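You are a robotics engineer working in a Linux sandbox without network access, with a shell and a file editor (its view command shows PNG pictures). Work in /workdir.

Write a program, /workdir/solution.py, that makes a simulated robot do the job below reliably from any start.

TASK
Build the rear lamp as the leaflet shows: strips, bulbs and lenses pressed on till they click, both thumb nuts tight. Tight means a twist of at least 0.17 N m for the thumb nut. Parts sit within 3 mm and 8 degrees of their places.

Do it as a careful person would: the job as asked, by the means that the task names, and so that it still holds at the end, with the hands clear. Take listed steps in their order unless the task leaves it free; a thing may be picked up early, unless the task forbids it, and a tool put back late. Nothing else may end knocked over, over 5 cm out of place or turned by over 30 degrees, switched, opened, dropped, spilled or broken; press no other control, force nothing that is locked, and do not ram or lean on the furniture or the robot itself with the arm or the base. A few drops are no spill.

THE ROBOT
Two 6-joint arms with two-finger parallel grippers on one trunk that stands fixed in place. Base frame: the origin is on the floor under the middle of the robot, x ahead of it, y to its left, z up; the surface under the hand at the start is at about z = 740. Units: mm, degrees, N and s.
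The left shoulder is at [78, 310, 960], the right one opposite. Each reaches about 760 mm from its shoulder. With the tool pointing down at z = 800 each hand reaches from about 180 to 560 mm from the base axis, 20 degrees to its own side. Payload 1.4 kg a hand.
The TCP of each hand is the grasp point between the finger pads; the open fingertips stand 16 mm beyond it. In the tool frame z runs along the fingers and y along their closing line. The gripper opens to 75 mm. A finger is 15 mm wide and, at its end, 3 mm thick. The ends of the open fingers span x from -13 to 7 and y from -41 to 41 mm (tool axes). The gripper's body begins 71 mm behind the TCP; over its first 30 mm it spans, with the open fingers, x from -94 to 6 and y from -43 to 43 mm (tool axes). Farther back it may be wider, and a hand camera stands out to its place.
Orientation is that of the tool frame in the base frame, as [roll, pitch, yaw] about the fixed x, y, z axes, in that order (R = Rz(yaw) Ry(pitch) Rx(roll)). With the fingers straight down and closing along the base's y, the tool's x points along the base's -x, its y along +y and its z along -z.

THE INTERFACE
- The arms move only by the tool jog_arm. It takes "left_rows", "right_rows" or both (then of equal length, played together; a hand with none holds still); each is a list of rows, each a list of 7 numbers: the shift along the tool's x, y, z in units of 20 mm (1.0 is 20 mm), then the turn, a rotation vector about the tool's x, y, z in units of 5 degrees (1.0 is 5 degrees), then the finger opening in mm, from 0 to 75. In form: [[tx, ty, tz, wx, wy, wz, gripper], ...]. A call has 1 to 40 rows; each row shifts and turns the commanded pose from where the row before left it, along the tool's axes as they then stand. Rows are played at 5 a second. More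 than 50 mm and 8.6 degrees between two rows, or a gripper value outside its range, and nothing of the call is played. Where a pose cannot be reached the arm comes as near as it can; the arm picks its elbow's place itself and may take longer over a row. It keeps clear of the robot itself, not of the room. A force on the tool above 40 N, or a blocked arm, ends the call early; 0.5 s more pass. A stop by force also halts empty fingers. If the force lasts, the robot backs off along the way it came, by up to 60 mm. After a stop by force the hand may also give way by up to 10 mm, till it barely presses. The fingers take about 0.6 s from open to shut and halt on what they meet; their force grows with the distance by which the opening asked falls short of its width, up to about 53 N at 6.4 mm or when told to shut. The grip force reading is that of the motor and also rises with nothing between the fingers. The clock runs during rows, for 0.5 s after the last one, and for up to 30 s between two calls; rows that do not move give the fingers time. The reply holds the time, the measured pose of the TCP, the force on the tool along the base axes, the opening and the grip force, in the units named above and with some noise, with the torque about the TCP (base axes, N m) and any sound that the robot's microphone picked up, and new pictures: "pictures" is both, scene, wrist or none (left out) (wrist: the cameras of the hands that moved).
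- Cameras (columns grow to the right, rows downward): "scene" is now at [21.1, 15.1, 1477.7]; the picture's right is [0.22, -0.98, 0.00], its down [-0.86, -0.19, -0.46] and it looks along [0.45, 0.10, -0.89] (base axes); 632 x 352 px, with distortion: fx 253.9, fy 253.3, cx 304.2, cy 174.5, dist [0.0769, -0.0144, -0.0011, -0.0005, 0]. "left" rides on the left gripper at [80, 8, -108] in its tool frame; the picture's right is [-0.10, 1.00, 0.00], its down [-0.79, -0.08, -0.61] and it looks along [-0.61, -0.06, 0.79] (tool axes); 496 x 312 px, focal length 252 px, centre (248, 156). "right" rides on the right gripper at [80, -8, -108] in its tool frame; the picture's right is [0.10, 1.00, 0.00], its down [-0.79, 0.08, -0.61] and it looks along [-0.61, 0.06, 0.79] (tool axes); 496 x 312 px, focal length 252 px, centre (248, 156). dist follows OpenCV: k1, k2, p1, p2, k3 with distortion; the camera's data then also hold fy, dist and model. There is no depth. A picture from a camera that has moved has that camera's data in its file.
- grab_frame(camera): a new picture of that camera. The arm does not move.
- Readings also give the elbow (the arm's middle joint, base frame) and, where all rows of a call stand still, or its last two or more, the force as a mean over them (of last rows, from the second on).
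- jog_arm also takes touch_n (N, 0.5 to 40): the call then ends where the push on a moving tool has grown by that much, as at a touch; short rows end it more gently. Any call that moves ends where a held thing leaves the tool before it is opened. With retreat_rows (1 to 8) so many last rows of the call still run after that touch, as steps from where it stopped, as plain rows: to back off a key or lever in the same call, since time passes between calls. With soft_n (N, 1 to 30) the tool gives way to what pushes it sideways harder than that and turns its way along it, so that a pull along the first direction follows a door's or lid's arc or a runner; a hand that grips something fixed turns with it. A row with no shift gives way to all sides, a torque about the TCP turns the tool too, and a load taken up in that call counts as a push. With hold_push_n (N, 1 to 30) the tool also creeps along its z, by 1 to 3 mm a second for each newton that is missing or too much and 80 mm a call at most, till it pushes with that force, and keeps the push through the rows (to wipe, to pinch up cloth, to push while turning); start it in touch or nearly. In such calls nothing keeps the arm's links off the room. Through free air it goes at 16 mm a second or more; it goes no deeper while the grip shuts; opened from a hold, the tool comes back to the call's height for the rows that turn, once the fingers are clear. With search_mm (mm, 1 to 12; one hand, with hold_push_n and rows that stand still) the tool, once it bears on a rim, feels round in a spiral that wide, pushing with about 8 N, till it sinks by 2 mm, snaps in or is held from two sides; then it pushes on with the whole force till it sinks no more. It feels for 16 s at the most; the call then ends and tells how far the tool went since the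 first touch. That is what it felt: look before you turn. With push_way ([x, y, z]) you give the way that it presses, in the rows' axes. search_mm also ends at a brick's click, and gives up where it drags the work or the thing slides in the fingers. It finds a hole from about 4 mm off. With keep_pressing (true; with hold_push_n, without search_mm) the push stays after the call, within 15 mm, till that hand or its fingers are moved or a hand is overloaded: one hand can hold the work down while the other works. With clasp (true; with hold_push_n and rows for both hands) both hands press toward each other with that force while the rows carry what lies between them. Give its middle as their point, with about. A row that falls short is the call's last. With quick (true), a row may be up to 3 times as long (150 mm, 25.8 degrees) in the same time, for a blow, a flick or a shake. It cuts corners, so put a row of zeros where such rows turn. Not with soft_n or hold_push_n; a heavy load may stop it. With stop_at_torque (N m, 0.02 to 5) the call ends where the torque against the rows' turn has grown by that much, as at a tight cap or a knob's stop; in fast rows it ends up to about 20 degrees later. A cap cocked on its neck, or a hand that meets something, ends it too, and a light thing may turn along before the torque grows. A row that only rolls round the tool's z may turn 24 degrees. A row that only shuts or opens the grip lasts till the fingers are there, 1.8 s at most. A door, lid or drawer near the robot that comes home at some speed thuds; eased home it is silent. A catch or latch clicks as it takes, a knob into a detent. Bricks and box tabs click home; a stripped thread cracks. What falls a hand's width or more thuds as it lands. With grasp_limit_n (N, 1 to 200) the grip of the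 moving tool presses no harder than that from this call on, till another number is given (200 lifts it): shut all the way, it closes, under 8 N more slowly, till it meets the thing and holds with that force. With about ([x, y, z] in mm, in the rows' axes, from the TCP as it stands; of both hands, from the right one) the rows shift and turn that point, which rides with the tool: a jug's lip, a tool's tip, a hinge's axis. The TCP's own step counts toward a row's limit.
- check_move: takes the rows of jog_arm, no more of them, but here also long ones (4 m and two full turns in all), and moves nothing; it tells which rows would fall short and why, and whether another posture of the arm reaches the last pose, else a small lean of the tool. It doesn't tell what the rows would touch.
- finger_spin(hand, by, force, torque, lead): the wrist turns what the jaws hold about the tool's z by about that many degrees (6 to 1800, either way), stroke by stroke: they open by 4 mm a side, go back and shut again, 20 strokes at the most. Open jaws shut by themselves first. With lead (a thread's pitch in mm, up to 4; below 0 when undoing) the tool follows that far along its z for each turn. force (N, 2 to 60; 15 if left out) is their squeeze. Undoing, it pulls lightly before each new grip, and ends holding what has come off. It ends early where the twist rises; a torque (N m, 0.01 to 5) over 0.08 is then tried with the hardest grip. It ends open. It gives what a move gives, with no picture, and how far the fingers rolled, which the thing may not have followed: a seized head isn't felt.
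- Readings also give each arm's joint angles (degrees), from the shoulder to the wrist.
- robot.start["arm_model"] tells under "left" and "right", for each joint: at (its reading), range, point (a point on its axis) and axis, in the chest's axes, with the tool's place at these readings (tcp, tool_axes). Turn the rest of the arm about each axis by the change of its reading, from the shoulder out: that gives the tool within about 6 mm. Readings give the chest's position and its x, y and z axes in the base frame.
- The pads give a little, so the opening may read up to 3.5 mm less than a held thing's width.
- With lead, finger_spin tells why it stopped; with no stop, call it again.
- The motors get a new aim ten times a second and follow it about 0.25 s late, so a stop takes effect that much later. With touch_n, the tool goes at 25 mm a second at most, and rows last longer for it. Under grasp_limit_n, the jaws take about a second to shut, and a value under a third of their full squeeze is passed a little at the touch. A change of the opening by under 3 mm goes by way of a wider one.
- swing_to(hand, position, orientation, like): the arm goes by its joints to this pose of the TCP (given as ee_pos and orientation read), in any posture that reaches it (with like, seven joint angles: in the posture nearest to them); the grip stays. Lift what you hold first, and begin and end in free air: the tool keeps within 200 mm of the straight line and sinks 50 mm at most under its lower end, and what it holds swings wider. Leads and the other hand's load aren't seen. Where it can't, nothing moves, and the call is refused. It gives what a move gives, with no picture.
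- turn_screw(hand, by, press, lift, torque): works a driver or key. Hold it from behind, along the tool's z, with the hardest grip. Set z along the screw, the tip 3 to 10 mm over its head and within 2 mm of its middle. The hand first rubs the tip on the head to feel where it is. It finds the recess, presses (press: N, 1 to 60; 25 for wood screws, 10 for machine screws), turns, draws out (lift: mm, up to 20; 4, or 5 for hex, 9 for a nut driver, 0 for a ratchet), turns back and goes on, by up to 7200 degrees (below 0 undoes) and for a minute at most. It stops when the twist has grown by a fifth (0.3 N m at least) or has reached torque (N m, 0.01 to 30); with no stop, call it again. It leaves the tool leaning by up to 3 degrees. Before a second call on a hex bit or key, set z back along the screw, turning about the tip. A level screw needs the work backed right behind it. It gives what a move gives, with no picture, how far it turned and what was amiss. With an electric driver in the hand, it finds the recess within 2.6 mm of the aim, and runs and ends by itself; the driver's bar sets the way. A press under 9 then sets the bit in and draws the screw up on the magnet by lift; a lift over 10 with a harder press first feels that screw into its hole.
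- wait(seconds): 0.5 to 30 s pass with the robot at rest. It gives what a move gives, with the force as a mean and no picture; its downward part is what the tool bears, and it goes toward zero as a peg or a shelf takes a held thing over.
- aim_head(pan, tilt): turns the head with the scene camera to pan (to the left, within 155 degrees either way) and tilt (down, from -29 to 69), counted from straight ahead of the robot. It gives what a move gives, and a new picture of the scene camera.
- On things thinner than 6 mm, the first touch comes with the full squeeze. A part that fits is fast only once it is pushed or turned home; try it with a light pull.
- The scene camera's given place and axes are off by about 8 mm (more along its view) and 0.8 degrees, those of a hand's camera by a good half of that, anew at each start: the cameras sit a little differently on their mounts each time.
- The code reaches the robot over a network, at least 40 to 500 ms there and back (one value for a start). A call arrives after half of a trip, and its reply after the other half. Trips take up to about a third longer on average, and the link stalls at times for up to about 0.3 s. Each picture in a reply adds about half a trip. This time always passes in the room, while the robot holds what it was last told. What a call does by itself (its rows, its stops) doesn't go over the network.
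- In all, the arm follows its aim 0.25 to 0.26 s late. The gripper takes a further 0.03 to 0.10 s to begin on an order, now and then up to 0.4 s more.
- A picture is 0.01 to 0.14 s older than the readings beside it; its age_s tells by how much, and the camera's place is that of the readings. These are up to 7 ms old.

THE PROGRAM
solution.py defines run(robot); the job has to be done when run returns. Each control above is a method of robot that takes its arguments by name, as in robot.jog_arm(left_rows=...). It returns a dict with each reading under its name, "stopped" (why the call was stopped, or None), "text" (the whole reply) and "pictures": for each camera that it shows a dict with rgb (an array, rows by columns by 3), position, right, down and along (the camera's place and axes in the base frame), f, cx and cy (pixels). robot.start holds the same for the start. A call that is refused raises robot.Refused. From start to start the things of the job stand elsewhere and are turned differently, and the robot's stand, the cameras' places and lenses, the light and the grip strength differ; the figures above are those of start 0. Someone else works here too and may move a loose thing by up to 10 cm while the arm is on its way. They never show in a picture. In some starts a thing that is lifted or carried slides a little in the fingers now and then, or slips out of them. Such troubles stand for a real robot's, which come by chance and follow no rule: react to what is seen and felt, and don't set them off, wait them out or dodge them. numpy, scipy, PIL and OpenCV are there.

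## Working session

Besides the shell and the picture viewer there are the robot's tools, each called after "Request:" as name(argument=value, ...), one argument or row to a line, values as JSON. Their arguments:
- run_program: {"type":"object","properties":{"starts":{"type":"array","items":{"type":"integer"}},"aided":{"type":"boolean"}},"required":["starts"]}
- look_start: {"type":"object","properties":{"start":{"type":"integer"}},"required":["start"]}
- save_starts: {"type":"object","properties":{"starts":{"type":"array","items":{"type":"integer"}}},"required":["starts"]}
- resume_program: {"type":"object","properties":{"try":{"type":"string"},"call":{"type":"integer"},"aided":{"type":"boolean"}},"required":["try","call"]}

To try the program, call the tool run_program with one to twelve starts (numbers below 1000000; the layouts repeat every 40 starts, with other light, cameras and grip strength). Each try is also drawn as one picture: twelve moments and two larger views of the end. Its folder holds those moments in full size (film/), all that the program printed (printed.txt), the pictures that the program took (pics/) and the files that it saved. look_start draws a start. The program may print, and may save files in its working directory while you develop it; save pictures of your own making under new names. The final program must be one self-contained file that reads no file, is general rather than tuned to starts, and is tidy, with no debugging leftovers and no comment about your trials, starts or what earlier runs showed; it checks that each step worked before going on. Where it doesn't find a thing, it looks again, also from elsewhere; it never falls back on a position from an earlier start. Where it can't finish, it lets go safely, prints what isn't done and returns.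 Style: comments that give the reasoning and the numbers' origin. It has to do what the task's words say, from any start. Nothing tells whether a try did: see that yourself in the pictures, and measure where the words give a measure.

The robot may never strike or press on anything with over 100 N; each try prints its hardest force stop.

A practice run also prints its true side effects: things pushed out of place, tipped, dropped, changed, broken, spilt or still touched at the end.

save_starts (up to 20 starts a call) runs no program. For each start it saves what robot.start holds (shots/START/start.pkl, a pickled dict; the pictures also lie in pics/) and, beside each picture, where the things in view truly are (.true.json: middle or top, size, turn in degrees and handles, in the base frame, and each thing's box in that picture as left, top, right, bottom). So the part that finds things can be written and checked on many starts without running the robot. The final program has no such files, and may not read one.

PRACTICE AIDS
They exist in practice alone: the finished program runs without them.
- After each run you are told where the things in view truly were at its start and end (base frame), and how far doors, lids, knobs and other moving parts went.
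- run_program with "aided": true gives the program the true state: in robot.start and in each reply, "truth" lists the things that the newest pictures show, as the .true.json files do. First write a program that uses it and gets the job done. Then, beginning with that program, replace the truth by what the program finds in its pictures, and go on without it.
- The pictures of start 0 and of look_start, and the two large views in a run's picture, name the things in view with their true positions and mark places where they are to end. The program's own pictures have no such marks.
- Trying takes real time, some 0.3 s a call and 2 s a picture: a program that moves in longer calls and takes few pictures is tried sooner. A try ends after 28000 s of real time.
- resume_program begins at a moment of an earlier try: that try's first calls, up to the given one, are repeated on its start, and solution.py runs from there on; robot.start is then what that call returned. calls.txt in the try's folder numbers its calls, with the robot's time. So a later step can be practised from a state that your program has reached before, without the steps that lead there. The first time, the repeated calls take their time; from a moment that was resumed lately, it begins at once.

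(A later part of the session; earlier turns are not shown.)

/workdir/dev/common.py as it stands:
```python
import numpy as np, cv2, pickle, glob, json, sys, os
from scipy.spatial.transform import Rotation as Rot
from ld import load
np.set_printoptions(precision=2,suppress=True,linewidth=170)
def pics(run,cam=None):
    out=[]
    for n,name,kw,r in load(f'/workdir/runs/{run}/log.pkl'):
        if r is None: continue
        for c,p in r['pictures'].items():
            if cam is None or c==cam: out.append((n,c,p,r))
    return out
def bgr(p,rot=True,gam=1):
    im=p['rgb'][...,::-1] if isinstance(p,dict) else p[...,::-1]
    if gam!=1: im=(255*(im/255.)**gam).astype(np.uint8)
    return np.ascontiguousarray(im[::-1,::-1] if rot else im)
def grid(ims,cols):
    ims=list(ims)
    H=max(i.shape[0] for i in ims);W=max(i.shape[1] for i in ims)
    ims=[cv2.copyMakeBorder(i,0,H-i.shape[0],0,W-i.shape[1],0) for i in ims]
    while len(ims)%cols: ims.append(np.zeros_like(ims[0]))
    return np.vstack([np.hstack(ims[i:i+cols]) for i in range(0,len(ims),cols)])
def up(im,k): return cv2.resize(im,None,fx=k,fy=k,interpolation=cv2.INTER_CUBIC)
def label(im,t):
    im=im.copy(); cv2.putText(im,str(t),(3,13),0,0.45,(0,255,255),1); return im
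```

```bash
cd /workdir; cat src/75_search*; cat dev/devhead.py dev/devtail.py; cat dev/ed.py; cat dev/off.py
```

```text
# ---------------------------------------------------------------- finding things

def covers(camera, places):
    """Which places a hand camera shows with room around them, clear of shut fingers and the plate."""
    x, y, z = put(inv(camera), places).T
    ray = camera[:3, 3] - places
    passes = places + ray * (PLATE[:, 2].max() - TABLE) / ray[:, 2:]
    return (well_seen(camera, places, Hand.RANGE - 25) & (abs(x) < .8 * z) & (y > -.48 * z)
            & ((y < -.2 * z) | (abs(x) > .3 * z)) & (abs(passes[:, :2]) > PLATE.max(0)[:2] + 10).any(1))


class Search:
    def head_view(self, pan):
        view = View(self.link.call("aim_head", pan=float(pan), tilt=62)["pictures"]["scene"])
        robot = [PLATE] + [lump for arm in self.arms for lump in arm_lumps(arm.sign, arm.q)]
        view.paint(view.free, [put(inv(view.given), lump) for lump in robot], 0, 2)
        self.world.develop(view, self.head)
        return view

    def overview(self):
        """Finds housing, table and leaflet with the head's camera."""
        world, shape = self.world, SHAPES["housing", None]
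        first = self.link.reply["head pan, tilt"][0]
        for pan in first + np.array([0, 35, -35, 70, -70]):
            view = self.head_view(pan)
            score, T = world.search(view, shape, pose(470 * along(pan) + TABLE * UP), 340, 14,
                                    range(0, 180, 10), world.unhidden(view, None))
            if score > .5:
                break
        else:
            raise Trouble("the housing isn't in sight")
        view = self.head_view(heading(T[:3, 3]))
        free = world.unhidden(view, None)
        score, T = world.search(view, shape, T, 24, 3, np.r_[-8:9:2, 172:189:2], free)
        world.housing = world.add("housing", None, T)
        world.observe(view, world.housing, free, T, least=.3)
        # The table lies about as the housing does; its y axis points away from the robot.
        yaw = heading(T[:3, 3]) - 90
        T = pose(T[:3, 3], (0, 0, yaw + wrap(heading(T[:3, 0]) - yaw, 180)))
        # Within an arm's reach, the housing is in the table's near half.
        table, T = world.search(view, SHAPES["table", None], T @ pose((0, 130, 0)), 200, 15, range(-12, 13, 3), free)
        world.table = world.add("table", None, T)
        world.observe(view, world.table, free, least=.3)
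        world.develop(view, self.head)
        leaflet, T = world.search(view, SHAPES["leaflet", None], world.table.T, 300, 10, range(-12, 13, 3), free)
        world.leaflet = world.add("leaflet", None, T)
        world.observe(view, world.leaflet, free, least=.1)
        world.discover(view, "bezel", None)
        trace("overview", score, table, leaflet, [(t.T[:2, 3], heading(t.T[:3, 0])) for t in world.things])

    def calibrate(self, arm):
        """Finds the camera's place on the gripper, then the arm's errors from views of the housing."""
        world, housing = self.world, self.world.housing
        self.take_turn(arm)
        views = []
        for opening in (75, 45, 15):    # against the light wall and leaflet the dark fingers show best
            arm.travel(arm.polar(20, 300, 1150, 0, 55), opening, look=True)
            views.append(arm.view())
        arm.mount, share = arm.find_mount(views)
        trace("mount", arm.mount[:3, 3], share)
        way = housing.T[:3, 3] - shoulder(arm.sign)
        azimuth, radius = heading(way), norm(way[:2])
        for aside, short, z, turn, tilt in ((0, 80, 920, 0, 0), (0, 60, 870, 45, 10), (0, 60, 870, -45, 10),
                                            (15 * arm.sign, 120, 880, 0, 25)):
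            arm.travel(arm.polar(azimuth + aside, min(radius - short, 400), z, turn, tilt), 15, look=True)
            view = arm.view()
            doubt = world.doubt(view, housing)
            if doubt[:2].max() > 8:
                free = world.unhidden(view, housing, [])
                _, T = world.search(view, housing.shape, housing.T, min(4 * doubt[:2].max() + 6, 70), 3,
                                    np.arange(-4, 5) * max(.7 * doubt[5], 1), free)
                world.observe(view, housing, free, T)
            else:
                world.scan(view, thorough=True)
        trace("errors", arm.error[:9])

    def places(self):
        """Where on the table a part could lie within the arms' reach."""
        world = self.world
        places = put(world.table.T, grid(*(np.arange(12 - half, half, 25) for half in TABLE_HALF), [0]))
        reach = np.min([norm((places - shoulder(arm.sign))[:, :2], axis=1) for arm in self.arms], 0)
        x, y, _ = put(inv(world.leaflet.T), places).T
        return places[(reach < 780) & ((y < 0) | (abs(x) > LEAFLET_HALF[0]))
                      & (distance(world.housing, places + 3 * UP) > 0)]

    def survey(self, arm, places, done, least):
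        """Looks these places over, each time from where most of what is still unseen shows.

        It ends when done() or when no view is left that is worth least places.
        """
        poses = [arm.polar(azimuth, radius, 930, turn, tilt) for azimuth in range(-100, 121, 15)
                 for radius in (220, 320, 420) for turn in (-50, 0, 50) for tilt in (0, 20)]
        sights = np.array([covers(T @ arm.mount, places) for T in poses])
        worth = np.ones(len(places))
        while not done():
            doubtful = sum(norm(places - thing.T[:3, 3], axis=1) < 25 for thing in self.world.loose() if thing.belief < 2)
            gains = sights @ (worth + 30 * doubtful * worth)
            order = (-gains / [800 + apart(T, arm.pose) for T in poses]).argsort()
            room = Room(self.world, arm, alone=True)
            best = next((i for i in order if gains[i] >= least and joint_room(arm.aim(poses[i])) > 5
                         and room.clearance(arm.aim(poses[i]), 15) > 30), None)
            if best is None:
                return
            self.take_turn(arm)
            arm.travel(poses[best], 15, look=True)
            self.world.scan(arm.view(), thorough=True)
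            trace("surveyed", gains[best], poses[best][:3, 3])
            worth[sights[best]] *= .2
            sights[best] = False

    def missing(self):
        """The sorts of parts of which too few have been seen twice."""
        things = [(thing.kind, thing.colour) for thing in self.world.things if thing.belief >= 2 or thing.on]
        return [sort for sort, (number, _, _) in EVIDENT.items() if things.count(sort) < number and sort[0] != "rack"]

    def take_stock(self):
        """Calibrates each arm and lets it look over its side of the table."""
        places = self.places()
        reach = [norm(places - shoulder(arm.sign), axis=1) for arm in self.arms]
        for arm, own, other in zip(self.arms, reach, reach[::-1]):
            self.calibrate(arm)
            self.survey(arm, places[own < other + 40], lambda: not self.missing(), 25)
        for arm in self.arms[::-1]:
            self.survey(arm, places, lambda: not self.missing(), 6)

    def find(self, kind, colour, seat):
        """A loose part of this sort; if none is known, it is sought, first near where one went missing."""
        world = self.world

        def known():
            return [thing for thing in world.loose() if (thing.kind, thing.colour) == (kind, colour)]

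        def done():
            return world.count(kind, colour) >= EVIDENT[kind, colour][0]

        places = self.places()
        if not done() and (kind, colour) in world.last_seen:
            spot = world.last_seen.pop((kind, colour))
            for arm in sorted(self.arms, key=lambda arm: norm(spot - shoulder(arm.sign))):
                self.survey(arm, places[norm(places - spot, axis=1) < 140], done, 4)
        for arm in self.arms:
            self.survey(arm, places, known, 3)
        if not known():
            raise Trouble(f"no {colour or 'more'} {kind} is to be seen")
        return min(known(), key=lambda thing: (thing.belief < 2, apart(thing.T, world.housing.T @ seat)))
# ---- development only
import pickle, os, time, sys
np.set_printoptions(precision=2,suppress=True,linewidth=170,legacy='1.25')
TRACE=[]; T0=time.time()
def trace(kind,*a):
    if kind=='observe':
        view,thing,x,share,count,surprise=a
        view.fits=getattr(view,'fits',[])+[(str(thing),x,share,count,surprise)]
        TRACE.append(f"   obs {view.eye.name[0]} {thing} n{count} sh{share:.2f} d{surprise:.1f} {x.round(1)}")
    else: TRACE.append(' '.join([kind]+[str(np.round(v,2)) if isinstance(v,(np.ndarray,float)) else str(v) for v in a]))
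    if LOG: LOG[0].write(f'{CALLS[0]:4d} '+TRACE[-1]+(f' [{time.time()-T0:.0f}s cpu {time.process_time():.0f}]' if kind=='CHECKPOINT' else '')+'\n'); LOG[0].flush()
LOG=[]; CALLS=[0]
# ---- development only: logging and checkpoints
class Logged:
    def __init__(s,robot):
        s._r=robot; s.start=robot.start; s.Refused=robot.Refused
        s._f=open('log.pkl','wb'); s._put('start',{},robot.start); LOG.append(open('trace.txt','w'))
    def _put(s,name,kw,r):
        pickle.dump((CALLS[0],name,kw,r),s._f); s._f.flush()
    def __getattr__(s,name):
        fn=getattr(s._r,name)
        def call(**kw):
            r=fn(**kw); CALLS[0]+=1; s._put(name,kw,r)
            odd=[l for l in r['text'].split('\n') if not l.startswith(('left_','right_','chest','head','t:','stops so far','hardest press')) and 'allow a turn' not in l]
            side='right' if 'right_rows' in kw or kw.get('hand')=='right' else 'left'
            opts={k:(round(v,2) if isinstance(v,float) else v) for k,v in kw.items() if not k.endswith('rows') and k!='pictures'}
            trace(f"{name} {side[0]} {len(kw.get(side+'_rows',[]))} {opts or ''} t={r.get('t')} p={r.get(side+'_ee_pos')} F={r.get(side+'_mean force',r.get(side+'_force'))} Mz={(r.get(side+'_wrist_torque') or [0,0,0])[2]} o={r.get(side+'_opening')} g={r.get(side+'_grip_force')}",*odd)
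            return r
        return call
class _P(pickle.Pickler):
    def persistent_id(s,o):
        if isinstance(o,type) and globals().get(o.__name__) is o: return ('c',o.__name__)
        if isinstance(o,Shape):
            for k,v in SHAPES.items():
                if v is o: return ('s',k)
        if isinstance(o,Link): return ('l',)
        if isinstance(o,View): return ('v',)
class _U(pickle.Unpickler):
    def persistent_load(s,p): return globals()[p[1]] if p[0]=='c' else SHAPES[p[1]] if p[0]=='s' else s.link if p[0]=='l' else None
def checkpoint(job,name=''):
    with open(f'ck_{CALLS[0]}.pkl','wb') as f: _P(f).dump(job)
    trace('CHECKPOINT',name)
def restore(path,link):
    with open(path,'rb') as f:
        u=_U(f); u.link=link; CALLS[0]=int(path.split('_')[-1][:-4]); return u.load()
def true_pose(t):
    return pose((*t['centre'][:2],t['centre'][2]-t['size'][2]/2),(0,0,t['yaw']))
def compare(job,part,seat):
    """estimated against true pose of a held part, relative to its seat"""
    checkpoint(job,f'{part} over')
    tr=job.link.reply.get('truth') or []
    H=[t for t in tr if t['name']=='lamp housing']
    if H: job.trueH=pose((*H[0]['centre'][:2],TABLE),(0,0,H[0]['yaw']))
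    if not hasattr(job,'trueH'): return
    H=job.trueH
    if abs(wrap(heading(H[:3,0])-heading(job.world.housing.T[:3,0])))>90: H=H@spin(180)
    E=inv(job.world.housing.T)@part.pose
    C=[inv(H)@true_pose(t) for t in tr if t['name'].endswith(part.kind)]
    if not C: return
    T=min(C,key=lambda T:norm(T[:3,3]-E[:3,3])); mid=put(E,(0,0,KINDS[part.kind].top/2))-UP*KINDS[part.kind].top/2
    if norm(T[:3,3]-E[:3,3])<20: trace('COMPARE',str(part),mid-T[:3,3],0. if part.round else wrap(heading(E[:3,0])-heading(T[:3,0]),180))
def sub(f,a,b,n=1):
    f='/workdir/src/'+f if '/' not in f else f
    s=open(f).read(); assert s.count(a)>=1,(f,a); open(f,'w').write(s.replace(a,b,n))
def cut(f,a,b,new):
    """replace from the text a up to (not including) the text b"""
    f='/workdir/src/'+f if '/' not in f else f
    s=open(f).read(); i=s.index(a); j=s.index(b,i) if b else len(s); open(f,'w').write(s[:i]+new+s[j:])
# offline access to a run: the built solution.py, a checkpoint and the log
import sys; sys.path.insert(0,'/workdir/dev')
exec(compile(open('/workdir/solution.py').read(),'/workdir/solution.py','exec'))
from common import pics,bgr,up,label,load,json,glob
from common import grid as montage
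def rundir(n,start=None): return sorted(glob.glob(f'/workdir/runs/{n:03d}_*' + (f'start{start}' if start is not None else '')))[0]
def replies(d): return {n:(name,kw,r) for n,name,kw,r in load(d+'/log.pkl')}
def job_at(d,n):
    class R: start=replies(d)[n][2]
    return restore(f'{d}/ck_{n}.pkl',Link(R))
def canvas(view,k=2,gam=.7): return up(bgr(view.rgb.astype(np.uint8),False,gam),k)
def dots(im,u,k=2,col=(0,255,0),r=12):
    for p in np.clip(u,-50,2000): cv2.circle(im,tuple(np.round(((p+.5)*k-.5)*16).astype(int).tolist()),r,col,-1,cv2.LINE_AA,4)
    return im
def overlay(job,arm,r,things=None,k=2,crop=None):
    v=View(r['pictures'][arm.name]); job.link.reply=r; v.joints=arm.q; v.opening=arm.opening; v.eye=arm
    im=cv2.resize(canvas(v,1,.7),None,fx=k,fy=k,interpolation=cv2.INTER_CUBIC)
    for t in things or job.world.things:
        if t.kind in('table',): continue
        M=inv(arm.camera(v))@t.pose
        dots(im,v.outline(t.shape,M,v.free)[1],k,(0,255,0) if t.on is not arm else (255,255,0),int(6*k))
    if crop is not None:
        c=v.pixels(put(inv(arm.mount),(0,0,16))).round().astype(int); a,b=crop
        im=im[max(0,k*(c[1]-b)):k*(c[1]+b),max(0,k*(c[0]-a)):k*(c[0]+a)]
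    return im
```

```bash
cd /workdir; ls runs/027_start0 runs/027_start0/film; grep -n "heard\|twist\|stroke\|nut" runs/027_start0/trace.txt | cut -c1-220 | head -120
```

```text
runs/027_start0:
calls.txt
ck_319.pkl
ck_404.pkl
ck_413.pkl
ck_496.pkl
film
film.png
log.pkl
pics
printed.txt
solution.py
trace.txt

runs/027_start0/film:
00_610s.png
01_645s.png
02_681s.png
03_718s.png
04_760s.png
05_803s.png
06_891s.png
07_939s.png
08_995s.png
09_1051s.png
10_1112s.png
11_1113s.png
1: 311 plan nut left direct 10.0 [531.9  112.87 739.61]
4: 312 recognise nut None [531.65 113.12] 1.0 0.95
5: 312    obs l nut n42 sh0.95 d1.4 [-0.7  0.6 -0.2  0.1  0.1 -0.2]
8: 313 recognise nut None [532.2  113.18] 0.99 0.9
9: 313    obs l nut n42 sh0.93 d0.6 [-0.3  0.1  0.1  0.   0.1 -0.2]
17: 318    obs l nut n42 sh0.90 d1.3 [-0.2  0.2  1.2  0.4  1.5 -0. ]
20: 319    obs l nut n42 sh0.76 d0.6 [-0.5  0.1  0.3  0.1  0.5  0. ]
21: 319 CHECKPOINT nut over [24s cpu 2]
22: 319 COMPARE nut [ 0.94 -1.5   0.38] 0.0
35: 327    obs l nut n21 sh0.43 d1.8 [ 0.4 -0.6  0.6  0.  -0.  -0.1]
36: 327 stroke left 30 0.0
39: 328    obs l nut n13 sh1.00 d1.3 [-0.1 -0.7 -0.1  0.  -0.  -0.1]
84: 372 twist 0.04
87: 374 twist 0.06
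90: 376 twist 0.07
93: 378 twist 0.12
96: 380 twist 0.1
99: 382 twist 0.12
102: 384 twist 0.13
105: 386 twist 0.18
108: 388 twist 0.16
109: 389 jog_arm l 3  t=838.3 p=[449.2, 321.4, 795.4] F=[-0.6, -0.56, 0.4] Mz=0.26 o=22.2 g=41.3 heard: pop
111: 390 twist 0.22
114: 392 twist 0.17
117: 394 twist 0.25
120: 396 twist 0.28
123: 398 twist 0.22
126: 400 twist 0.34
132: 404    obs l nut n0 sh0.00 d0.0 [0. 0. 0. 0. 0. 0.]
133: 404 nut True [0. 0. 0. 0. 0. 0.]
134: 404 CHECKPOINT nut on [479s cpu 4]
135: 404 plan nut right direct 0.0 [ 246.91 -114.16  739.94]
139: 406 recognise nut None [ 247.21 -114.76] 0.99 0.95
140: 406    obs r nut n42 sh0.95 d0.7 [ 0.  -0.9  0.  -0.2 -0.   0.4]
145: 407 recognise nut None [ 246.43 -113.19] 1.0 0.83
146: 407    obs r nut n42 sh0.79 d2.1 [-1.2 -0.1  0.1 -0.   0.2  0.2]
154: 412    obs r nut n42 sh0.64 d1.2 [-0.8 -0.8  1.8 -0.3  0.3  0. ]
157: 413    obs r nut n42 sh0.60 d0.8 [-0.1 -0.3  0.2 -0.4  0.3  0.1]
158: 413 CHECKPOINT nut over [495s cpu 6]
159: 413 COMPARE nut [ 1.14 -0.17 -0.77] 0.0
174: 422    obs r nut n0 sh0.00 d0.0 [0. 0. 0. 0. 0. 0.]
175: 422 stroke left 29 10.0
179: 424    obs l nut n0 sh0.00 d0.0 [0. 0. 0. 0. 0. 0.]
218: 463 jog_arm l 28 {'stop_at_torque': 0.08} t=1060.8 p=[458.5, -26.8, 799.5] F=[3.1, -2.5, 0.2] Mz=-0.07 o=23.2 g=10.5 heard: pop, pop, pop stopped in row 21 (left hand): the torque grew by the amount asked; the comma
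219: 464 jog_arm l 2  t=1062.1 p=[457.6, -25.7, 798.2] F=[3.28, -2.73, 0.27] Mz=0.0 o=30.0 g=0.1 heard: snap
221: 466 jog_arm l 2 {'grasp_limit_n': 45} t=1068.6 p=[449.6, -25.1, 799.0] F=[3.94, -3.11, 0.62] Mz=0.04 o=22.2 g=41.0 heard: pop
224: 468 twist 0.04
227: 470 twist 0.07
230: 472 twist 0.04
233: 474 twist 0.07
236: 476 twist 0.1
239: 478 twist 0.12
242: 480 twist 0.15
245: 482 twist 0.2
247: 484 wait l 0 {'seconds': 0.5} t=1090.7 p=[450.3, -24.4, 798.5] F=[-2.58, 2.28, 0.28] Mz=0.21 o=22.2 g=42.0 heard: snap
248: 484 twist 0.18
249: 485 jog_arm l 3  t=1092.0 p=[450.4, -24.5, 798.5] F=[4.1, -3.63, 0.7] Mz=0.27 o=22.2 g=41.3 heard: pop
251: 486 twist 0.2
252: 487 jog_arm l 3  t=1094.4 p=[450.5, -24.4, 798.6] F=[4.77, -4.04, 0.09] Mz=0.31 o=22.2 g=41.8 heard: snap, snap
253: 488 wait l 0 {'seconds': 0.5} t=1095.6 p=[450.5, -24.4, 798.6] F=[3.35, -2.79, 0.47] Mz=0.29 o=22.2 g=41.6 heard: pop, pop
254: 488 twist 0.26
257: 490 twist 0.26
260: 492 twist 0.28
266: 496    obs l nut n0 sh0.00 d0.0 [0. 0. 0. 0. 0. 0.]
267: 496 nut True [0. 0. 0. 0. 0. 0.]
268: 496 CHECKPOINT nut on [829s cpu 8]
```

```bash
cd /workdir; sed -n 36,84p runs/027_start0/trace.txt | cut -c1-200; echo ...; sed -n 176,268p runs/027_start0/trace.txt | grep -v twist | cut -c1-170
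```

```text
 327 stroke left 30 0.0
 328 jog_arm l 15  t=645.2 p=[450.7, 319.7, 835.6] F=[-1.8, 0.2, -0.2] Mz=0.01 o=31.0 g=0.1
 328    obs l housing n29 sh0.86 d0.8 [ 0.1 -0.5  0.  -0.1 -0.   0.2]
 328    obs l nut n13 sh1.00 d1.3 [-0.1 -0.7 -0.1  0.  -0.  -0.1]
 329 jog_arm l 7  t=647.4 p=[450.4, 319.9, 795.7] F=[-0.21, -0.32, 1.12] Mz=-0.02 o=31.0 g=0.0
 330 jog_arm l 2 {'grasp_limit_n': 15} t=649.1 p=[450.4, 319.7, 795.6] F=[0.17, -0.05, 1.54] Mz=-0.04 o=23.0 g=15.0
 331 jog_arm l 29 {'stop_at_torque': 0.08} t=656.4 p=[457.4, 322.6, 796.4] F=[3.0, -0.5, 0.2] Mz=0.03 o=23.0 g=14.6
 332 jog_arm l 2  t=657.7 p=[457.0, 322.8, 796.6] F=[-0.97, 0.07, 0.03] Mz=-0.02 o=30.8 g=0.1
 333 jog_arm l 30  t=664.4 p=[450.1, 319.9, 795.6] F=[0.9, 0.2, 0.4] Mz=-0.03 o=30.8 g=0.1
 334 jog_arm l 2 {'grasp_limit_n': 15} t=666.1 p=[449.8, 320.2, 795.8] F=[-1.26, -0.24, 0.03] Mz=0.01 o=23.0 g=14.1
 335 jog_arm l 29 {'stop_at_torque': 0.08} t=673.0 p=[457.3, 322.7, 796.4] F=[3.2, -1.1, 0.5] Mz=0.06 o=23.0 g=14.0
 336 jog_arm l 2  t=674.2 p=[456.9, 322.4, 796.5] F=[-1.32, 0.12, 0.52] Mz=0.03 o=31.0 g=0.0
 337 jog_arm l 30  t=681.0 p=[450.0, 320.5, 795.1] F=[-2.8, -0.5, 0.5] Mz=-0.01 o=31.0 g=0.1
 338 jog_arm l 2 {'grasp_limit_n': 15} t=682.9 p=[450.1, 320.2, 795.6] F=[-1.7, -0.05, 0.18] Mz=0.02 o=23.2 g=14.0
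 339 jog_arm l 29 {'stop_at_torque': 0.08} t=691.1 p=[457.4, 321.6, 796.1] F=[4.0, -0.8, 0.9] Mz=0.01 o=23.2 g=14.0
 340 jog_arm l 2  t=692.4 p=[457.3, 321.5, 795.8] F=[0.59, -0.07, 0.13] Mz=0.0 o=30.2 g=0.0
 341 jog_arm l 30  t=699.0 p=[449.7, 320.9, 795.2] F=[3.7, 0.3, -1.7] Mz=-0.04 o=30.2 g=0.0
 342 jog_arm l 2 {'grasp_limit_n': 15} t=700.5 p=[449.4, 320.4, 795.6] F=[-0.16, 0.72, 0.87] Mz=-0.01 o=23.2 g=9.7
 343 jog_arm l 29 {'stop_at_torque': 0.08} t=708.3 p=[457.0, 322.2, 796.2] F=[-1.9, -0.2, -0.7] Mz=0.02 o=22.6 g=14.9
 344 jog_arm l 2  t=709.6 p=[456.7, 322.6, 795.8] F=[1.29, -0.49, -0.4] Mz=0.0 o=30.8 g=0.1
 345 jog_arm l 30  t=716.3 p=[448.9, 320.7, 794.7] F=[1.1, 0.4, 0.2] Mz=-0.04 o=30.8 g=0.1
 346 jog_arm l 2 {'grasp_limit_n': 15} t=718.1 p=[449.3, 320.7, 795.7] F=[-0.31, 0.02, 0.22] Mz=0.01 o=23.0 g=14.3
 347 jog_arm l 29 {'stop_at_torque': 0.08} t=726.2 p=[457.2, 321.4, 796.4] F=[2.8, -0.3, 0.7] Mz=0.05 o=22.8 g=13.1
 348 jog_arm l 2  t=727.5 p=[456.6, 322.1, 795.9] F=[2.27, -0.37, -0.13] Mz=0.0 o=30.8 g=0.0
 349 jog_arm l 30  t=734.2 p=[449.1, 319.3, 795.1] F=[-2.4, 0.6, 0.1] Mz=-0.02 o=30.8 g=0.0
 350 jog_arm l 2 {'grasp_limit_n': 15} t=735.7 p=[450.1, 319.7, 795.8] F=[1.79, 0.21, 0.19] Mz=-0.02 o=23.2 g=13.8
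 351 jog_arm l 29 {'stop_at_torque': 0.08} t=742.5 p=[457.3, 322.0, 796.6] F=[6.1, -0.7, -0.9] Mz=0.08 o=23.2 g=14.4
 352 jog_arm l 2  t=743.9 p=[456.4, 323.0, 796.3] F=[-1.67, -0.11, -0.15] Mz=0.0 o=30.2 g=0.0
 353 jog_arm l 30  t=750.5 p=[448.5, 320.8, 795.2] F=[2.6, 0.5, -1.7] Mz=-0.05 o=30.2 g=0.1
 354 jog_arm l 2 {'grasp_limit_n': 15} t=752.2 p=[449.4, 320.8, 796.5] F=[1.26, 0.41, 0.43] Mz=-0.04 o=23.2 g=10.3
 355 jog_arm l 29 {'stop_at_torque': 0.08} t=759.6 p=[456.9, 322.2, 796.9] F=[-2.5, -0.4, 0.1] Mz=-0.03 o=23.2 g=10.1
 356 jog_arm l 2  t=760.9 p=[456.9, 321.9, 796.9] F=[-0.27, -0.09, -0.1] Mz=-0.04 o=30.0 g=0.1
 357 jog_arm l 30  t=767.6 p=[449.5, 320.8, 796.0] F=[3.1, 0.8, -1.6] Mz=-0.07 o=30.0 g=0.2
 358 jog_arm l 2 {'grasp_limit_n': 15} t=769.1 p=[449.8, 320.3, 796.5] F=[-0.8, 0.11, 0.49] Mz=0.02 o=22.6 g=14.8
 359 jog_arm l 29 {'stop_at_torque': 0.08} t=777.5 p=[457.0, 321.8, 796.7] F=[-2.7, 0.5, -1.1] Mz=0.07 o=22.6 g=15.3
 360 jog_arm l 2  t=778.8 p=[456.0, 321.8, 795.9] F=[0.46, -0.18, -0.91] Mz=0.0 o=30.8 g=0.0
 361 jog_arm l 30  t=785.5 p=[448.8, 321.2, 794.6] F=[1.7, 1.4, -0.5] Mz=-0.02 o=30.8 g=0.1
 362 jog_arm l 2 {'grasp_limit_n': 15} t=787.0 p=[449.2, 320.8, 795.1] F=[1.26, 0.43, -0.42] Mz=-0.01 o=23.2 g=14.0
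 363 jog_arm l 29 {'stop_at_torque': 0.08} t=794.7 p=[457.2, 321.1, 796.1] F=[1.0, 0.7, -1.4] Mz=0.03 o=23.2 g=13.8
 364 jog_arm l 2  t=796.0 p=[457.3, 320.9, 796.0] F=[1.88, -0.39, -0.7] Mz=0.02 o=30.0 g=0.0
 365 jog_arm l 30  t=802.6 p=[448.8, 320.2, 795.6] F=[4.1, 0.8, -1.8] Mz=-0.05 o=30.0 g=0.1
 366 jog_arm l 2 {'grasp_limit_n': 15} t=804.3 p=[450.0, 320.0, 797.0] F=[-1.0, -0.08, 0.35] Mz=0.01 o=23.4 g=11.4
 367 jog_arm l 29 {'stop_at_torque': 0.08} t=809.2 p=[451.0, 325.4, 798.2] F=[2.7, 0.1, 2.3] Mz=-0.07 o=23.0 g=9.8 stopped in row 13 (left hand): the torque grew by the amount asked; the commanded pos
 368 jog_arm l 2  t=810.4 p=[450.1, 324.7, 797.6] F=[2.46, 0.59, -0.14] Mz=-0.04 o=30.8 g=0.1
 369 jog_arm l 12  t=813.5 p=[449.4, 320.2, 794.7] F=[2.6, 2.1, -0.7] Mz=-0.03 o=30.8 g=0.0
 370 jog_arm l 2 {'grasp_limit_n': 45} t=815.0 p=[449.7, 319.9, 795.2] F=[-1.39, 0.02, -0.03] Mz=0.0 o=22.2 g=41.1
 371 jog_arm l 3  t=816.3 p=[450.0, 319.8, 795.2] F=[-0.29, 0.85, -0.13] Mz=0.09 o=22.2 g=41.2
 372 wait l 0 {'seconds': 0.5} t=817.5 p=[450.0, 319.8, 795.2] F=[-0.29, 0.55, 0.0] Mz=0.07 o=22.2 g=40.9
 372 twist 0.04
...
 423 jog_arm r 10  t=896.4 p=[290.6, -294.4, 998.4] F=[1.2, -0.4, 2.0] Mz=0.05 o=30.6 g=0.0
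 424 jog_arm l 26  t=902.3 p=[448.4, -35.3, 839.9] F=[1.6, -2.0, 1.4] Mz=0.0 o=30.2 g=0.1
 424    obs l housing n79 sh0.95 d1.1 [-1.3 -0.4  0.8 -0.   0.2  0.1]
 424    obs l nut n0 sh0.00 d0.0 [0. 0. 0. 0. 0. 0.]
 425 jog_arm l 8  t=904.8 p=[448.2, -25.6, 798.2] F=[4.95, -4.58, -0.77] Mz=-0.03 o=30.2 g=0.0
 426 jog_arm l 2 {'grasp_limit_n': 15} t=906.4 p=[449.3, -25.6, 799.2] F=[3.31, -2.56, 0.97] Mz=0.02 o=22.6 g=14.6
 427 jog_arm l 28 {'stop_at_torque': 0.08} t=913.1 p=[456.5, -28.8, 799.4] F=[6.0, -5.9, 0.0] Mz=0.02 o=22.6 g=15.2
 428 jog_arm l 2  t=914.2 p=[458.0, -27.5, 800.5] F=[-3.35, 2.78, 0.04] Mz=0.05 o=30.8 g=0.2
 429 jog_arm l 29  t=920.9 p=[451.4, -25.5, 799.2] F=[-6.2, 4.3, 0.4] Mz=-0.01 o=30.8 g=0.0
 430 jog_arm l 2 {'grasp_limit_n': 15} t=922.5 p=[450.3, -25.0, 800.1] F=[-0.33, 0.02, 0.25] Mz=0.01 o=23.2 g=12.9
 431 jog_arm l 28 {'stop_at_torque': 0.08} t=929.7 p=[456.2, -28.8, 798.5] F=[-7.1, 5.1, 0.3] Mz=-0.03 o=23.2 g=12.2
 432 jog_arm l 2  t=930.8 p=[456.6, -27.2, 797.1] F=[1.15, -1.44, -0.19] Mz=0.0 o=30.0 g=0.0
 433 jog_arm l 29  t=937.3 p=[451.2, -25.5, 800.1] F=[-5.7, 4.9, 0.3] Mz=-0.03 o=30.0 g=0.1
 434 jog_arm l 2 {'grasp_limit_n': 15} t=939.0 p=[450.2, -24.4, 798.8] F=[1.77, -1.37, -0.13] Mz=0.06 o=23.2 g=9.2
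 435 jog_arm l 28 {'stop_at_torque': 0.08} t=945.6 p=[456.0, -29.8, 798.8] F=[4.7, -5.3, 1.6] Mz=0.1 o=23.2 g=9.2
 436 jog_arm l 2  t=946.9 p=[456.9, -27.6, 799.1] F=[-1.84, 1.26, 0.2] Mz=-0.01 o=30.0 g=0.1
 437 jog_arm l 29  t=953.4 p=[451.0, -26.1, 799.7] F=[4.2, -3.8, -0.3] Mz=0.0 o=30.0 g=0.0
 438 jog_arm l 2 {'grasp_limit_n': 15} t=955.1 p=[449.7, -25.5, 798.7] F=[-0.79, 0.92, -0.25] Mz=-0.01 o=23.2 g=10.7
 439 jog_arm l 28 {'stop_at_torque': 0.08} t=962.2 p=[456.6, -28.2, 798.2] F=[-6.9, 4.2, -0.2] Mz=0.03 o=23.0 g=9.7
 440 jog_arm l 2  t=963.5 p=[456.6, -26.5, 797.8] F=[-0.36, 0.22, -0.34] Mz=0.0 o=31.0 g=0.1
 441 jog_arm l 29  t=969.9 p=[449.6, -25.2, 798.3] F=[1.6, -1.5, -0.2] Mz=-0.03 o=31.0 g=0.0
 442 jog_arm l 2 {'grasp_limit_n': 15} t=971.6 p=[449.4, -25.7, 799.6] F=[0.6, -0.32, -0.16] Mz=0.02 o=23.2 g=14.2
 443 jog_arm l 28 {'stop_at_torque': 0.08} t=978.3 p=[456.5, -28.7, 799.1] F=[-1.4, 0.2, 0.1] Mz=0.05 o=23.2 g=14.1
 444 jog_arm l 2  t=979.4 p=[457.6, -27.9, 799.0] F=[-2.06, 1.35, -0.1] Mz=-0.01 o=30.2 g=0.1
 445 jog_arm l 29  t=985.9 p=[451.4, -25.2, 800.0] F=[-2.8, 3.0, 0.1] Mz=-0.02 o=30.2 g=0.1
 446 jog_arm l 2 {'grasp_limit_n': 15} t=987.6 p=[450.8, -24.5, 799.8] F=[-0.01, 0.1, 0.18] Mz=0.03 o=22.6 g=14.6
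 447 jog_arm l 28 {'stop_at_torque': 0.08} t=995.0 p=[456.5, -29.1, 799.2] F=[-2.8, 1.9, 0.4] Mz=0.06 o=22.6 g=14.7
 448 jog_arm l 2  t=996.3 p=[457.4, -28.2, 799.3] F=[-2.2, 1.32, -0.48] Mz=0.01 o=30.8 g=0.2
 449 jog_arm l 29  t=1002.9 p=[450.6, -26.7, 800.0] F=[5.0, -2.7, -0.9] Mz=-0.02 o=30.8 g=0.1
 450 jog_arm l 2 {'grasp_limit_n': 15} t=1004.4 p=[450.1, -26.0, 798.9] F=[-1.19, 1.11, -0.23] Mz=0.02 o=23.2 g=14.7
 451 jog_arm l 28 {'stop_at_torque': 0.08} t=1011.2 p=[457.0, -28.4, 798.2] F=[-7.4, 5.0, -0.1] Mz=0.06 o=23.2 g=14.9
 452 jog_arm l 2  t=1012.3 p=[457.0, -27.4, 798.2] F=[3.87, -3.5, -0.33] Mz=-0.01 o=30.0 g=0.0
 453 jog_arm l 29  t=1018.8 p=[451.0, -24.8, 799.5] F=[2.7, -2.3, 0.9] Mz=-0.03 o=30.0 g=0.1
 454 jog_arm l 2 {'grasp_limit_n': 15} t=1020.5 p=[450.0, -25.4, 799.8] F=[1.9, -1.81, 0.55] Mz=0.01 o=23.0 g=9.5
 455 jog_arm l 28 {'stop_at_torque': 0.08} t=1027.3 p=[456.6, -28.7, 798.9] F=[-5.1, 2.9, 0.6] Mz=0.08 o=23.0 g=8.9
 456 jog_arm l 2  t=1028.6 p=[456.9, -28.4, 799.4] F=[-3.91, 3.27, 0.22] Mz=0.01 o=31.0 g=0.0
 457 jog_arm l 29  t=1035.1 p=[450.0, -26.3, 800.0] F=[1.4, -1.9, -1.0] Mz=-0.01 o=31.0 g=0.0
 458 jog_arm l 2 {'grasp_limit_n': 15} t=1036.8 p=[449.3, -26.0, 798.7] F=[-0.58, 0.58, -0.01] Mz=0.0 o=23.2 g=13.9
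 459 jog_arm l 28 {'stop_at_torque': 0.08} t=1043.5 p=[456.5, -28.7, 798.3] F=[-6.1, 5.6, -1.4] Mz=0.04 o=23.2 g=13.5
 460 jog_arm l 2  t=1044.7 p=[457.8, -27.9, 798.5] F=[-2.31, 1.33, -0.33] Mz=0.01 o=30.0 g=0.1
 461 jog_arm l 29  t=1051.3 p=[450.6, -25.5, 800.3] F=[3.3, -3.2, -0.3] Mz=-0.03 o=30.0 g=0.0
 462 jog_arm l 2 {'grasp_limit_n': 15} t=1052.8 p=[450.0, -25.3, 799.4] F=[-0.58, 0.46, 0.43] Mz=0.04 o=23.2 g=10.9
 463 jog_arm l 28 {'stop_at_torque': 0.08} t=1060.8 p=[458.5, -26.8, 799.5] F=[3.1, -2.5, 0.2] Mz=-0.07 o=23.2 g=10.5 heard: pop, pop, pop stopped in row 21 (left hand): 
 464 jog_arm l 2  t=1062.1 p=[457.6, -25.7, 798.2] F=[3.28, -2.73, 0.27] Mz=0.0 o=30.0 g=0.1 heard: snap
 465 jog_arm l 21  t=1067.0 p=[450.3, -24.7, 799.8] F=[-2.6, 2.2, -0.4] Mz=-0.01 o=30.0 g=0.1
 466 jog_arm l 2 {'grasp_limit_n': 45} t=1068.6 p=[449.6, -25.1, 799.0] F=[3.94, -3.11, 0.62] Mz=0.04 o=22.2 g=41.0 heard: pop
 467 jog_arm l 3  t=1069.9 p=[449.7, -25.3, 798.9] F=[-2.26, 2.35, 0.77] Mz=0.08 o=22.2 g=41.0
 468 wait l 0 {'seconds': 0.5} t=1071.1 p=[449.6, -25.1, 798.6] F=[2.32, -1.73, 1.67] Mz=0.09 o=22.2 g=41.7
 469 jog_arm l 3  t=1072.3 p=[449.5, -25.4, 798.8] F=[4.58, -3.32, 0.73] Mz=0.13 o=22.2 g=41.1
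 470 wait l 0 {'seconds': 0.5} t=1073.5 p=[449.5, -25.3, 798.8] F=[2.99, -1.95, 0.94] Mz=0.1 o=22.2 g=41.5
 471 jog_arm l 3  t=1074.8 p=[450.3, -24.6, 798.7] F=[-0.56, 0.6, 0.3] Mz=0.11 o=22.2 g=41.4
 472 wait l 0 {'seconds': 0.5} t=1076.0 p=[449.9, -25.0, 798.7] F=[4.11, -3.2, 0.99] Mz=0.07 o=22.2 g=40.9
 473 jog_arm l 3  t=1077.3 p=[450.5, -24.4, 798.7] F=[-1.28, 1.09, 0.95] Mz=0.15 o=22.2 g=41.2
 474 wait l 0 {'seconds': 0.5} t=1078.5 p=[450.1, -24.8, 798.7] F=[3.95, -3.19, 1.23] Mz=0.08 o=22.2 g=41.1
 475 jog_arm l 3  t=1079.7 p=[450.1, -24.5, 798.7] F=[-2.16, 1.96, -0.39] Mz=0.16 o=22.2 g=41.4
 476 wait l 0 {'seconds': 0.5} t=1080.9 p=[450.1, -24.5, 798.7] F=[-1.85, 1.66, 0.5] Mz=0.13 o=22.2 g=41.1
 477 jog_arm l 3  t=1082.2 p=[449.8, -25.0, 798.6] F=[-3.17, 3.5, -0.18] Mz=0.16 o=22.2 g=41.3
 478 wait l 0 {'seconds': 0.5} t=1083.3 p=[450.1, -24.9, 798.6] F=[0.23, 0.07, 0.49] Mz=0.16 o=22.2 g=41.5
 479 jog_arm l 3  t=1084.6 p=[450.0, -25.0, 798.6] F=[4.08, -3.19, 1.08] Mz=0.2 o=22.2 g=41.8
 480 wait l 0 {'seconds': 0.5} t=1085.8 p=[449.9, -25.0, 798.6] F=[3.69, -2.6, 1.23] Mz=0.19 o=22.2 g=41.2
 481 jog_arm l 3  t=1087.1 p=[450.2, -24.5, 798.3] F=[0.8, -0.45, 0.55] Mz=0.27 o=22.2 g=41.7
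 482 wait l 0 {'seconds': 0.5} t=1088.2 p=[450.2, -24.5, 798.4] F=[-2.7, 2.07, 0.3] Mz=0.23 o=22.2 g=41.3
 483 jog_arm l 3  t=1089.5 p=[450.3, -24.5, 798.5] F=[-3.88, 3.25, -0.52] Mz=0.25 o=22.2 g=41.4
 484 wait l 0 {'seconds': 0.5} t=1090.7 p=[450.3, -24.4, 798.5] F=[-2.58, 2.28, 0.28] Mz=0.21 o=22.2 g=42.0 heard: snap
 485 jog_arm l 3  t=1092.0 p=[450.4, -24.5, 798.5] F=[4.1, -3.63, 0.7] Mz=0.27 o=22.2 g=41.3 heard: pop
 486 wait l 0 {'seconds': 0.5} t=1093.1 p=[450.4, -24.4, 798.5] F=[2.8, -2.35, 0.84] Mz=0.23 o=22.2 g=41.9
 487 jog_arm l 3  t=1094.4 p=[450.5, -24.4, 798.6] F=[4.77, -4.04, 0.09] Mz=0.31 o=22.2 g=41.8 heard: snap, snap
 488 wait l 0 {'seconds': 0.5} t=1095.6 p=[450.5, -24.4, 798.6] F=[3.35, -2.79, 0.47] Mz=0.29 o=22.2 g=41.6 heard: pop, pop
 489 jog_arm l 3  t=1096.9 p=[450.5, -24.5, 798.6] F=[3.94, -2.69, 0.36] Mz=0.32 o=22.4 g=41.8
 490 wait l 0 {'seconds': 0.5} t=1098.0 p=[450.5, -24.4, 798.6] F=[2.23, -1.57, 0.21] Mz=0.29 o=22.4 g=41.5
 491 jog_arm l 3  t=1099.3 p=[450.7, -24.3, 798.6] F=[4.71, -4.0, 0.1] Mz=0.37 o=22.4 g=42.0
 492 wait l 0 {'seconds': 0.5} t=1100.5 p=[450.7, -24.3, 798.6] F=[3.7, -2.91, 0.11] Mz=0.29 o=22.4 g=41.9
 493 jog_arm l 2  t=1101.6 p=[451.0, -23.6, 798.4] F=[4.5, -3.6, 1.1] Mz=0.06 o=22.4 g=41.7
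 494 jog_arm l 3  t=1103.1 p=[449.6, -22.8, 797.6] F=[2.71, -1.74, -0.19] Mz=0.0 o=30.4 g=0.0
 495 jog_arm l 2  t=1104.2 p=[449.7, -22.9, 797.7] F=[-0.15, 0.13, -0.68] Mz=-0.02 o=30.4 g=0.0
 496 jog_arm l 6  t=1106.0 p=[443.9, -27.9, 843.4] F=[-2.5, 1.4, -0.3] Mz=0.01 o=30.4 g=0.1
 496    obs l housing n127 sh0.94 d1.5 [ 1.6 -0.4  0.9  0.1  0.  -0.5]
 496    obs l nut n0 sh0.00 d0.0 [0. 0. 0. 0. 0. 0.]
 496 nut True [0. 0. 0. 0. 0. 0.]
 496 CHECKPOINT nut on [829s cpu 8]
```

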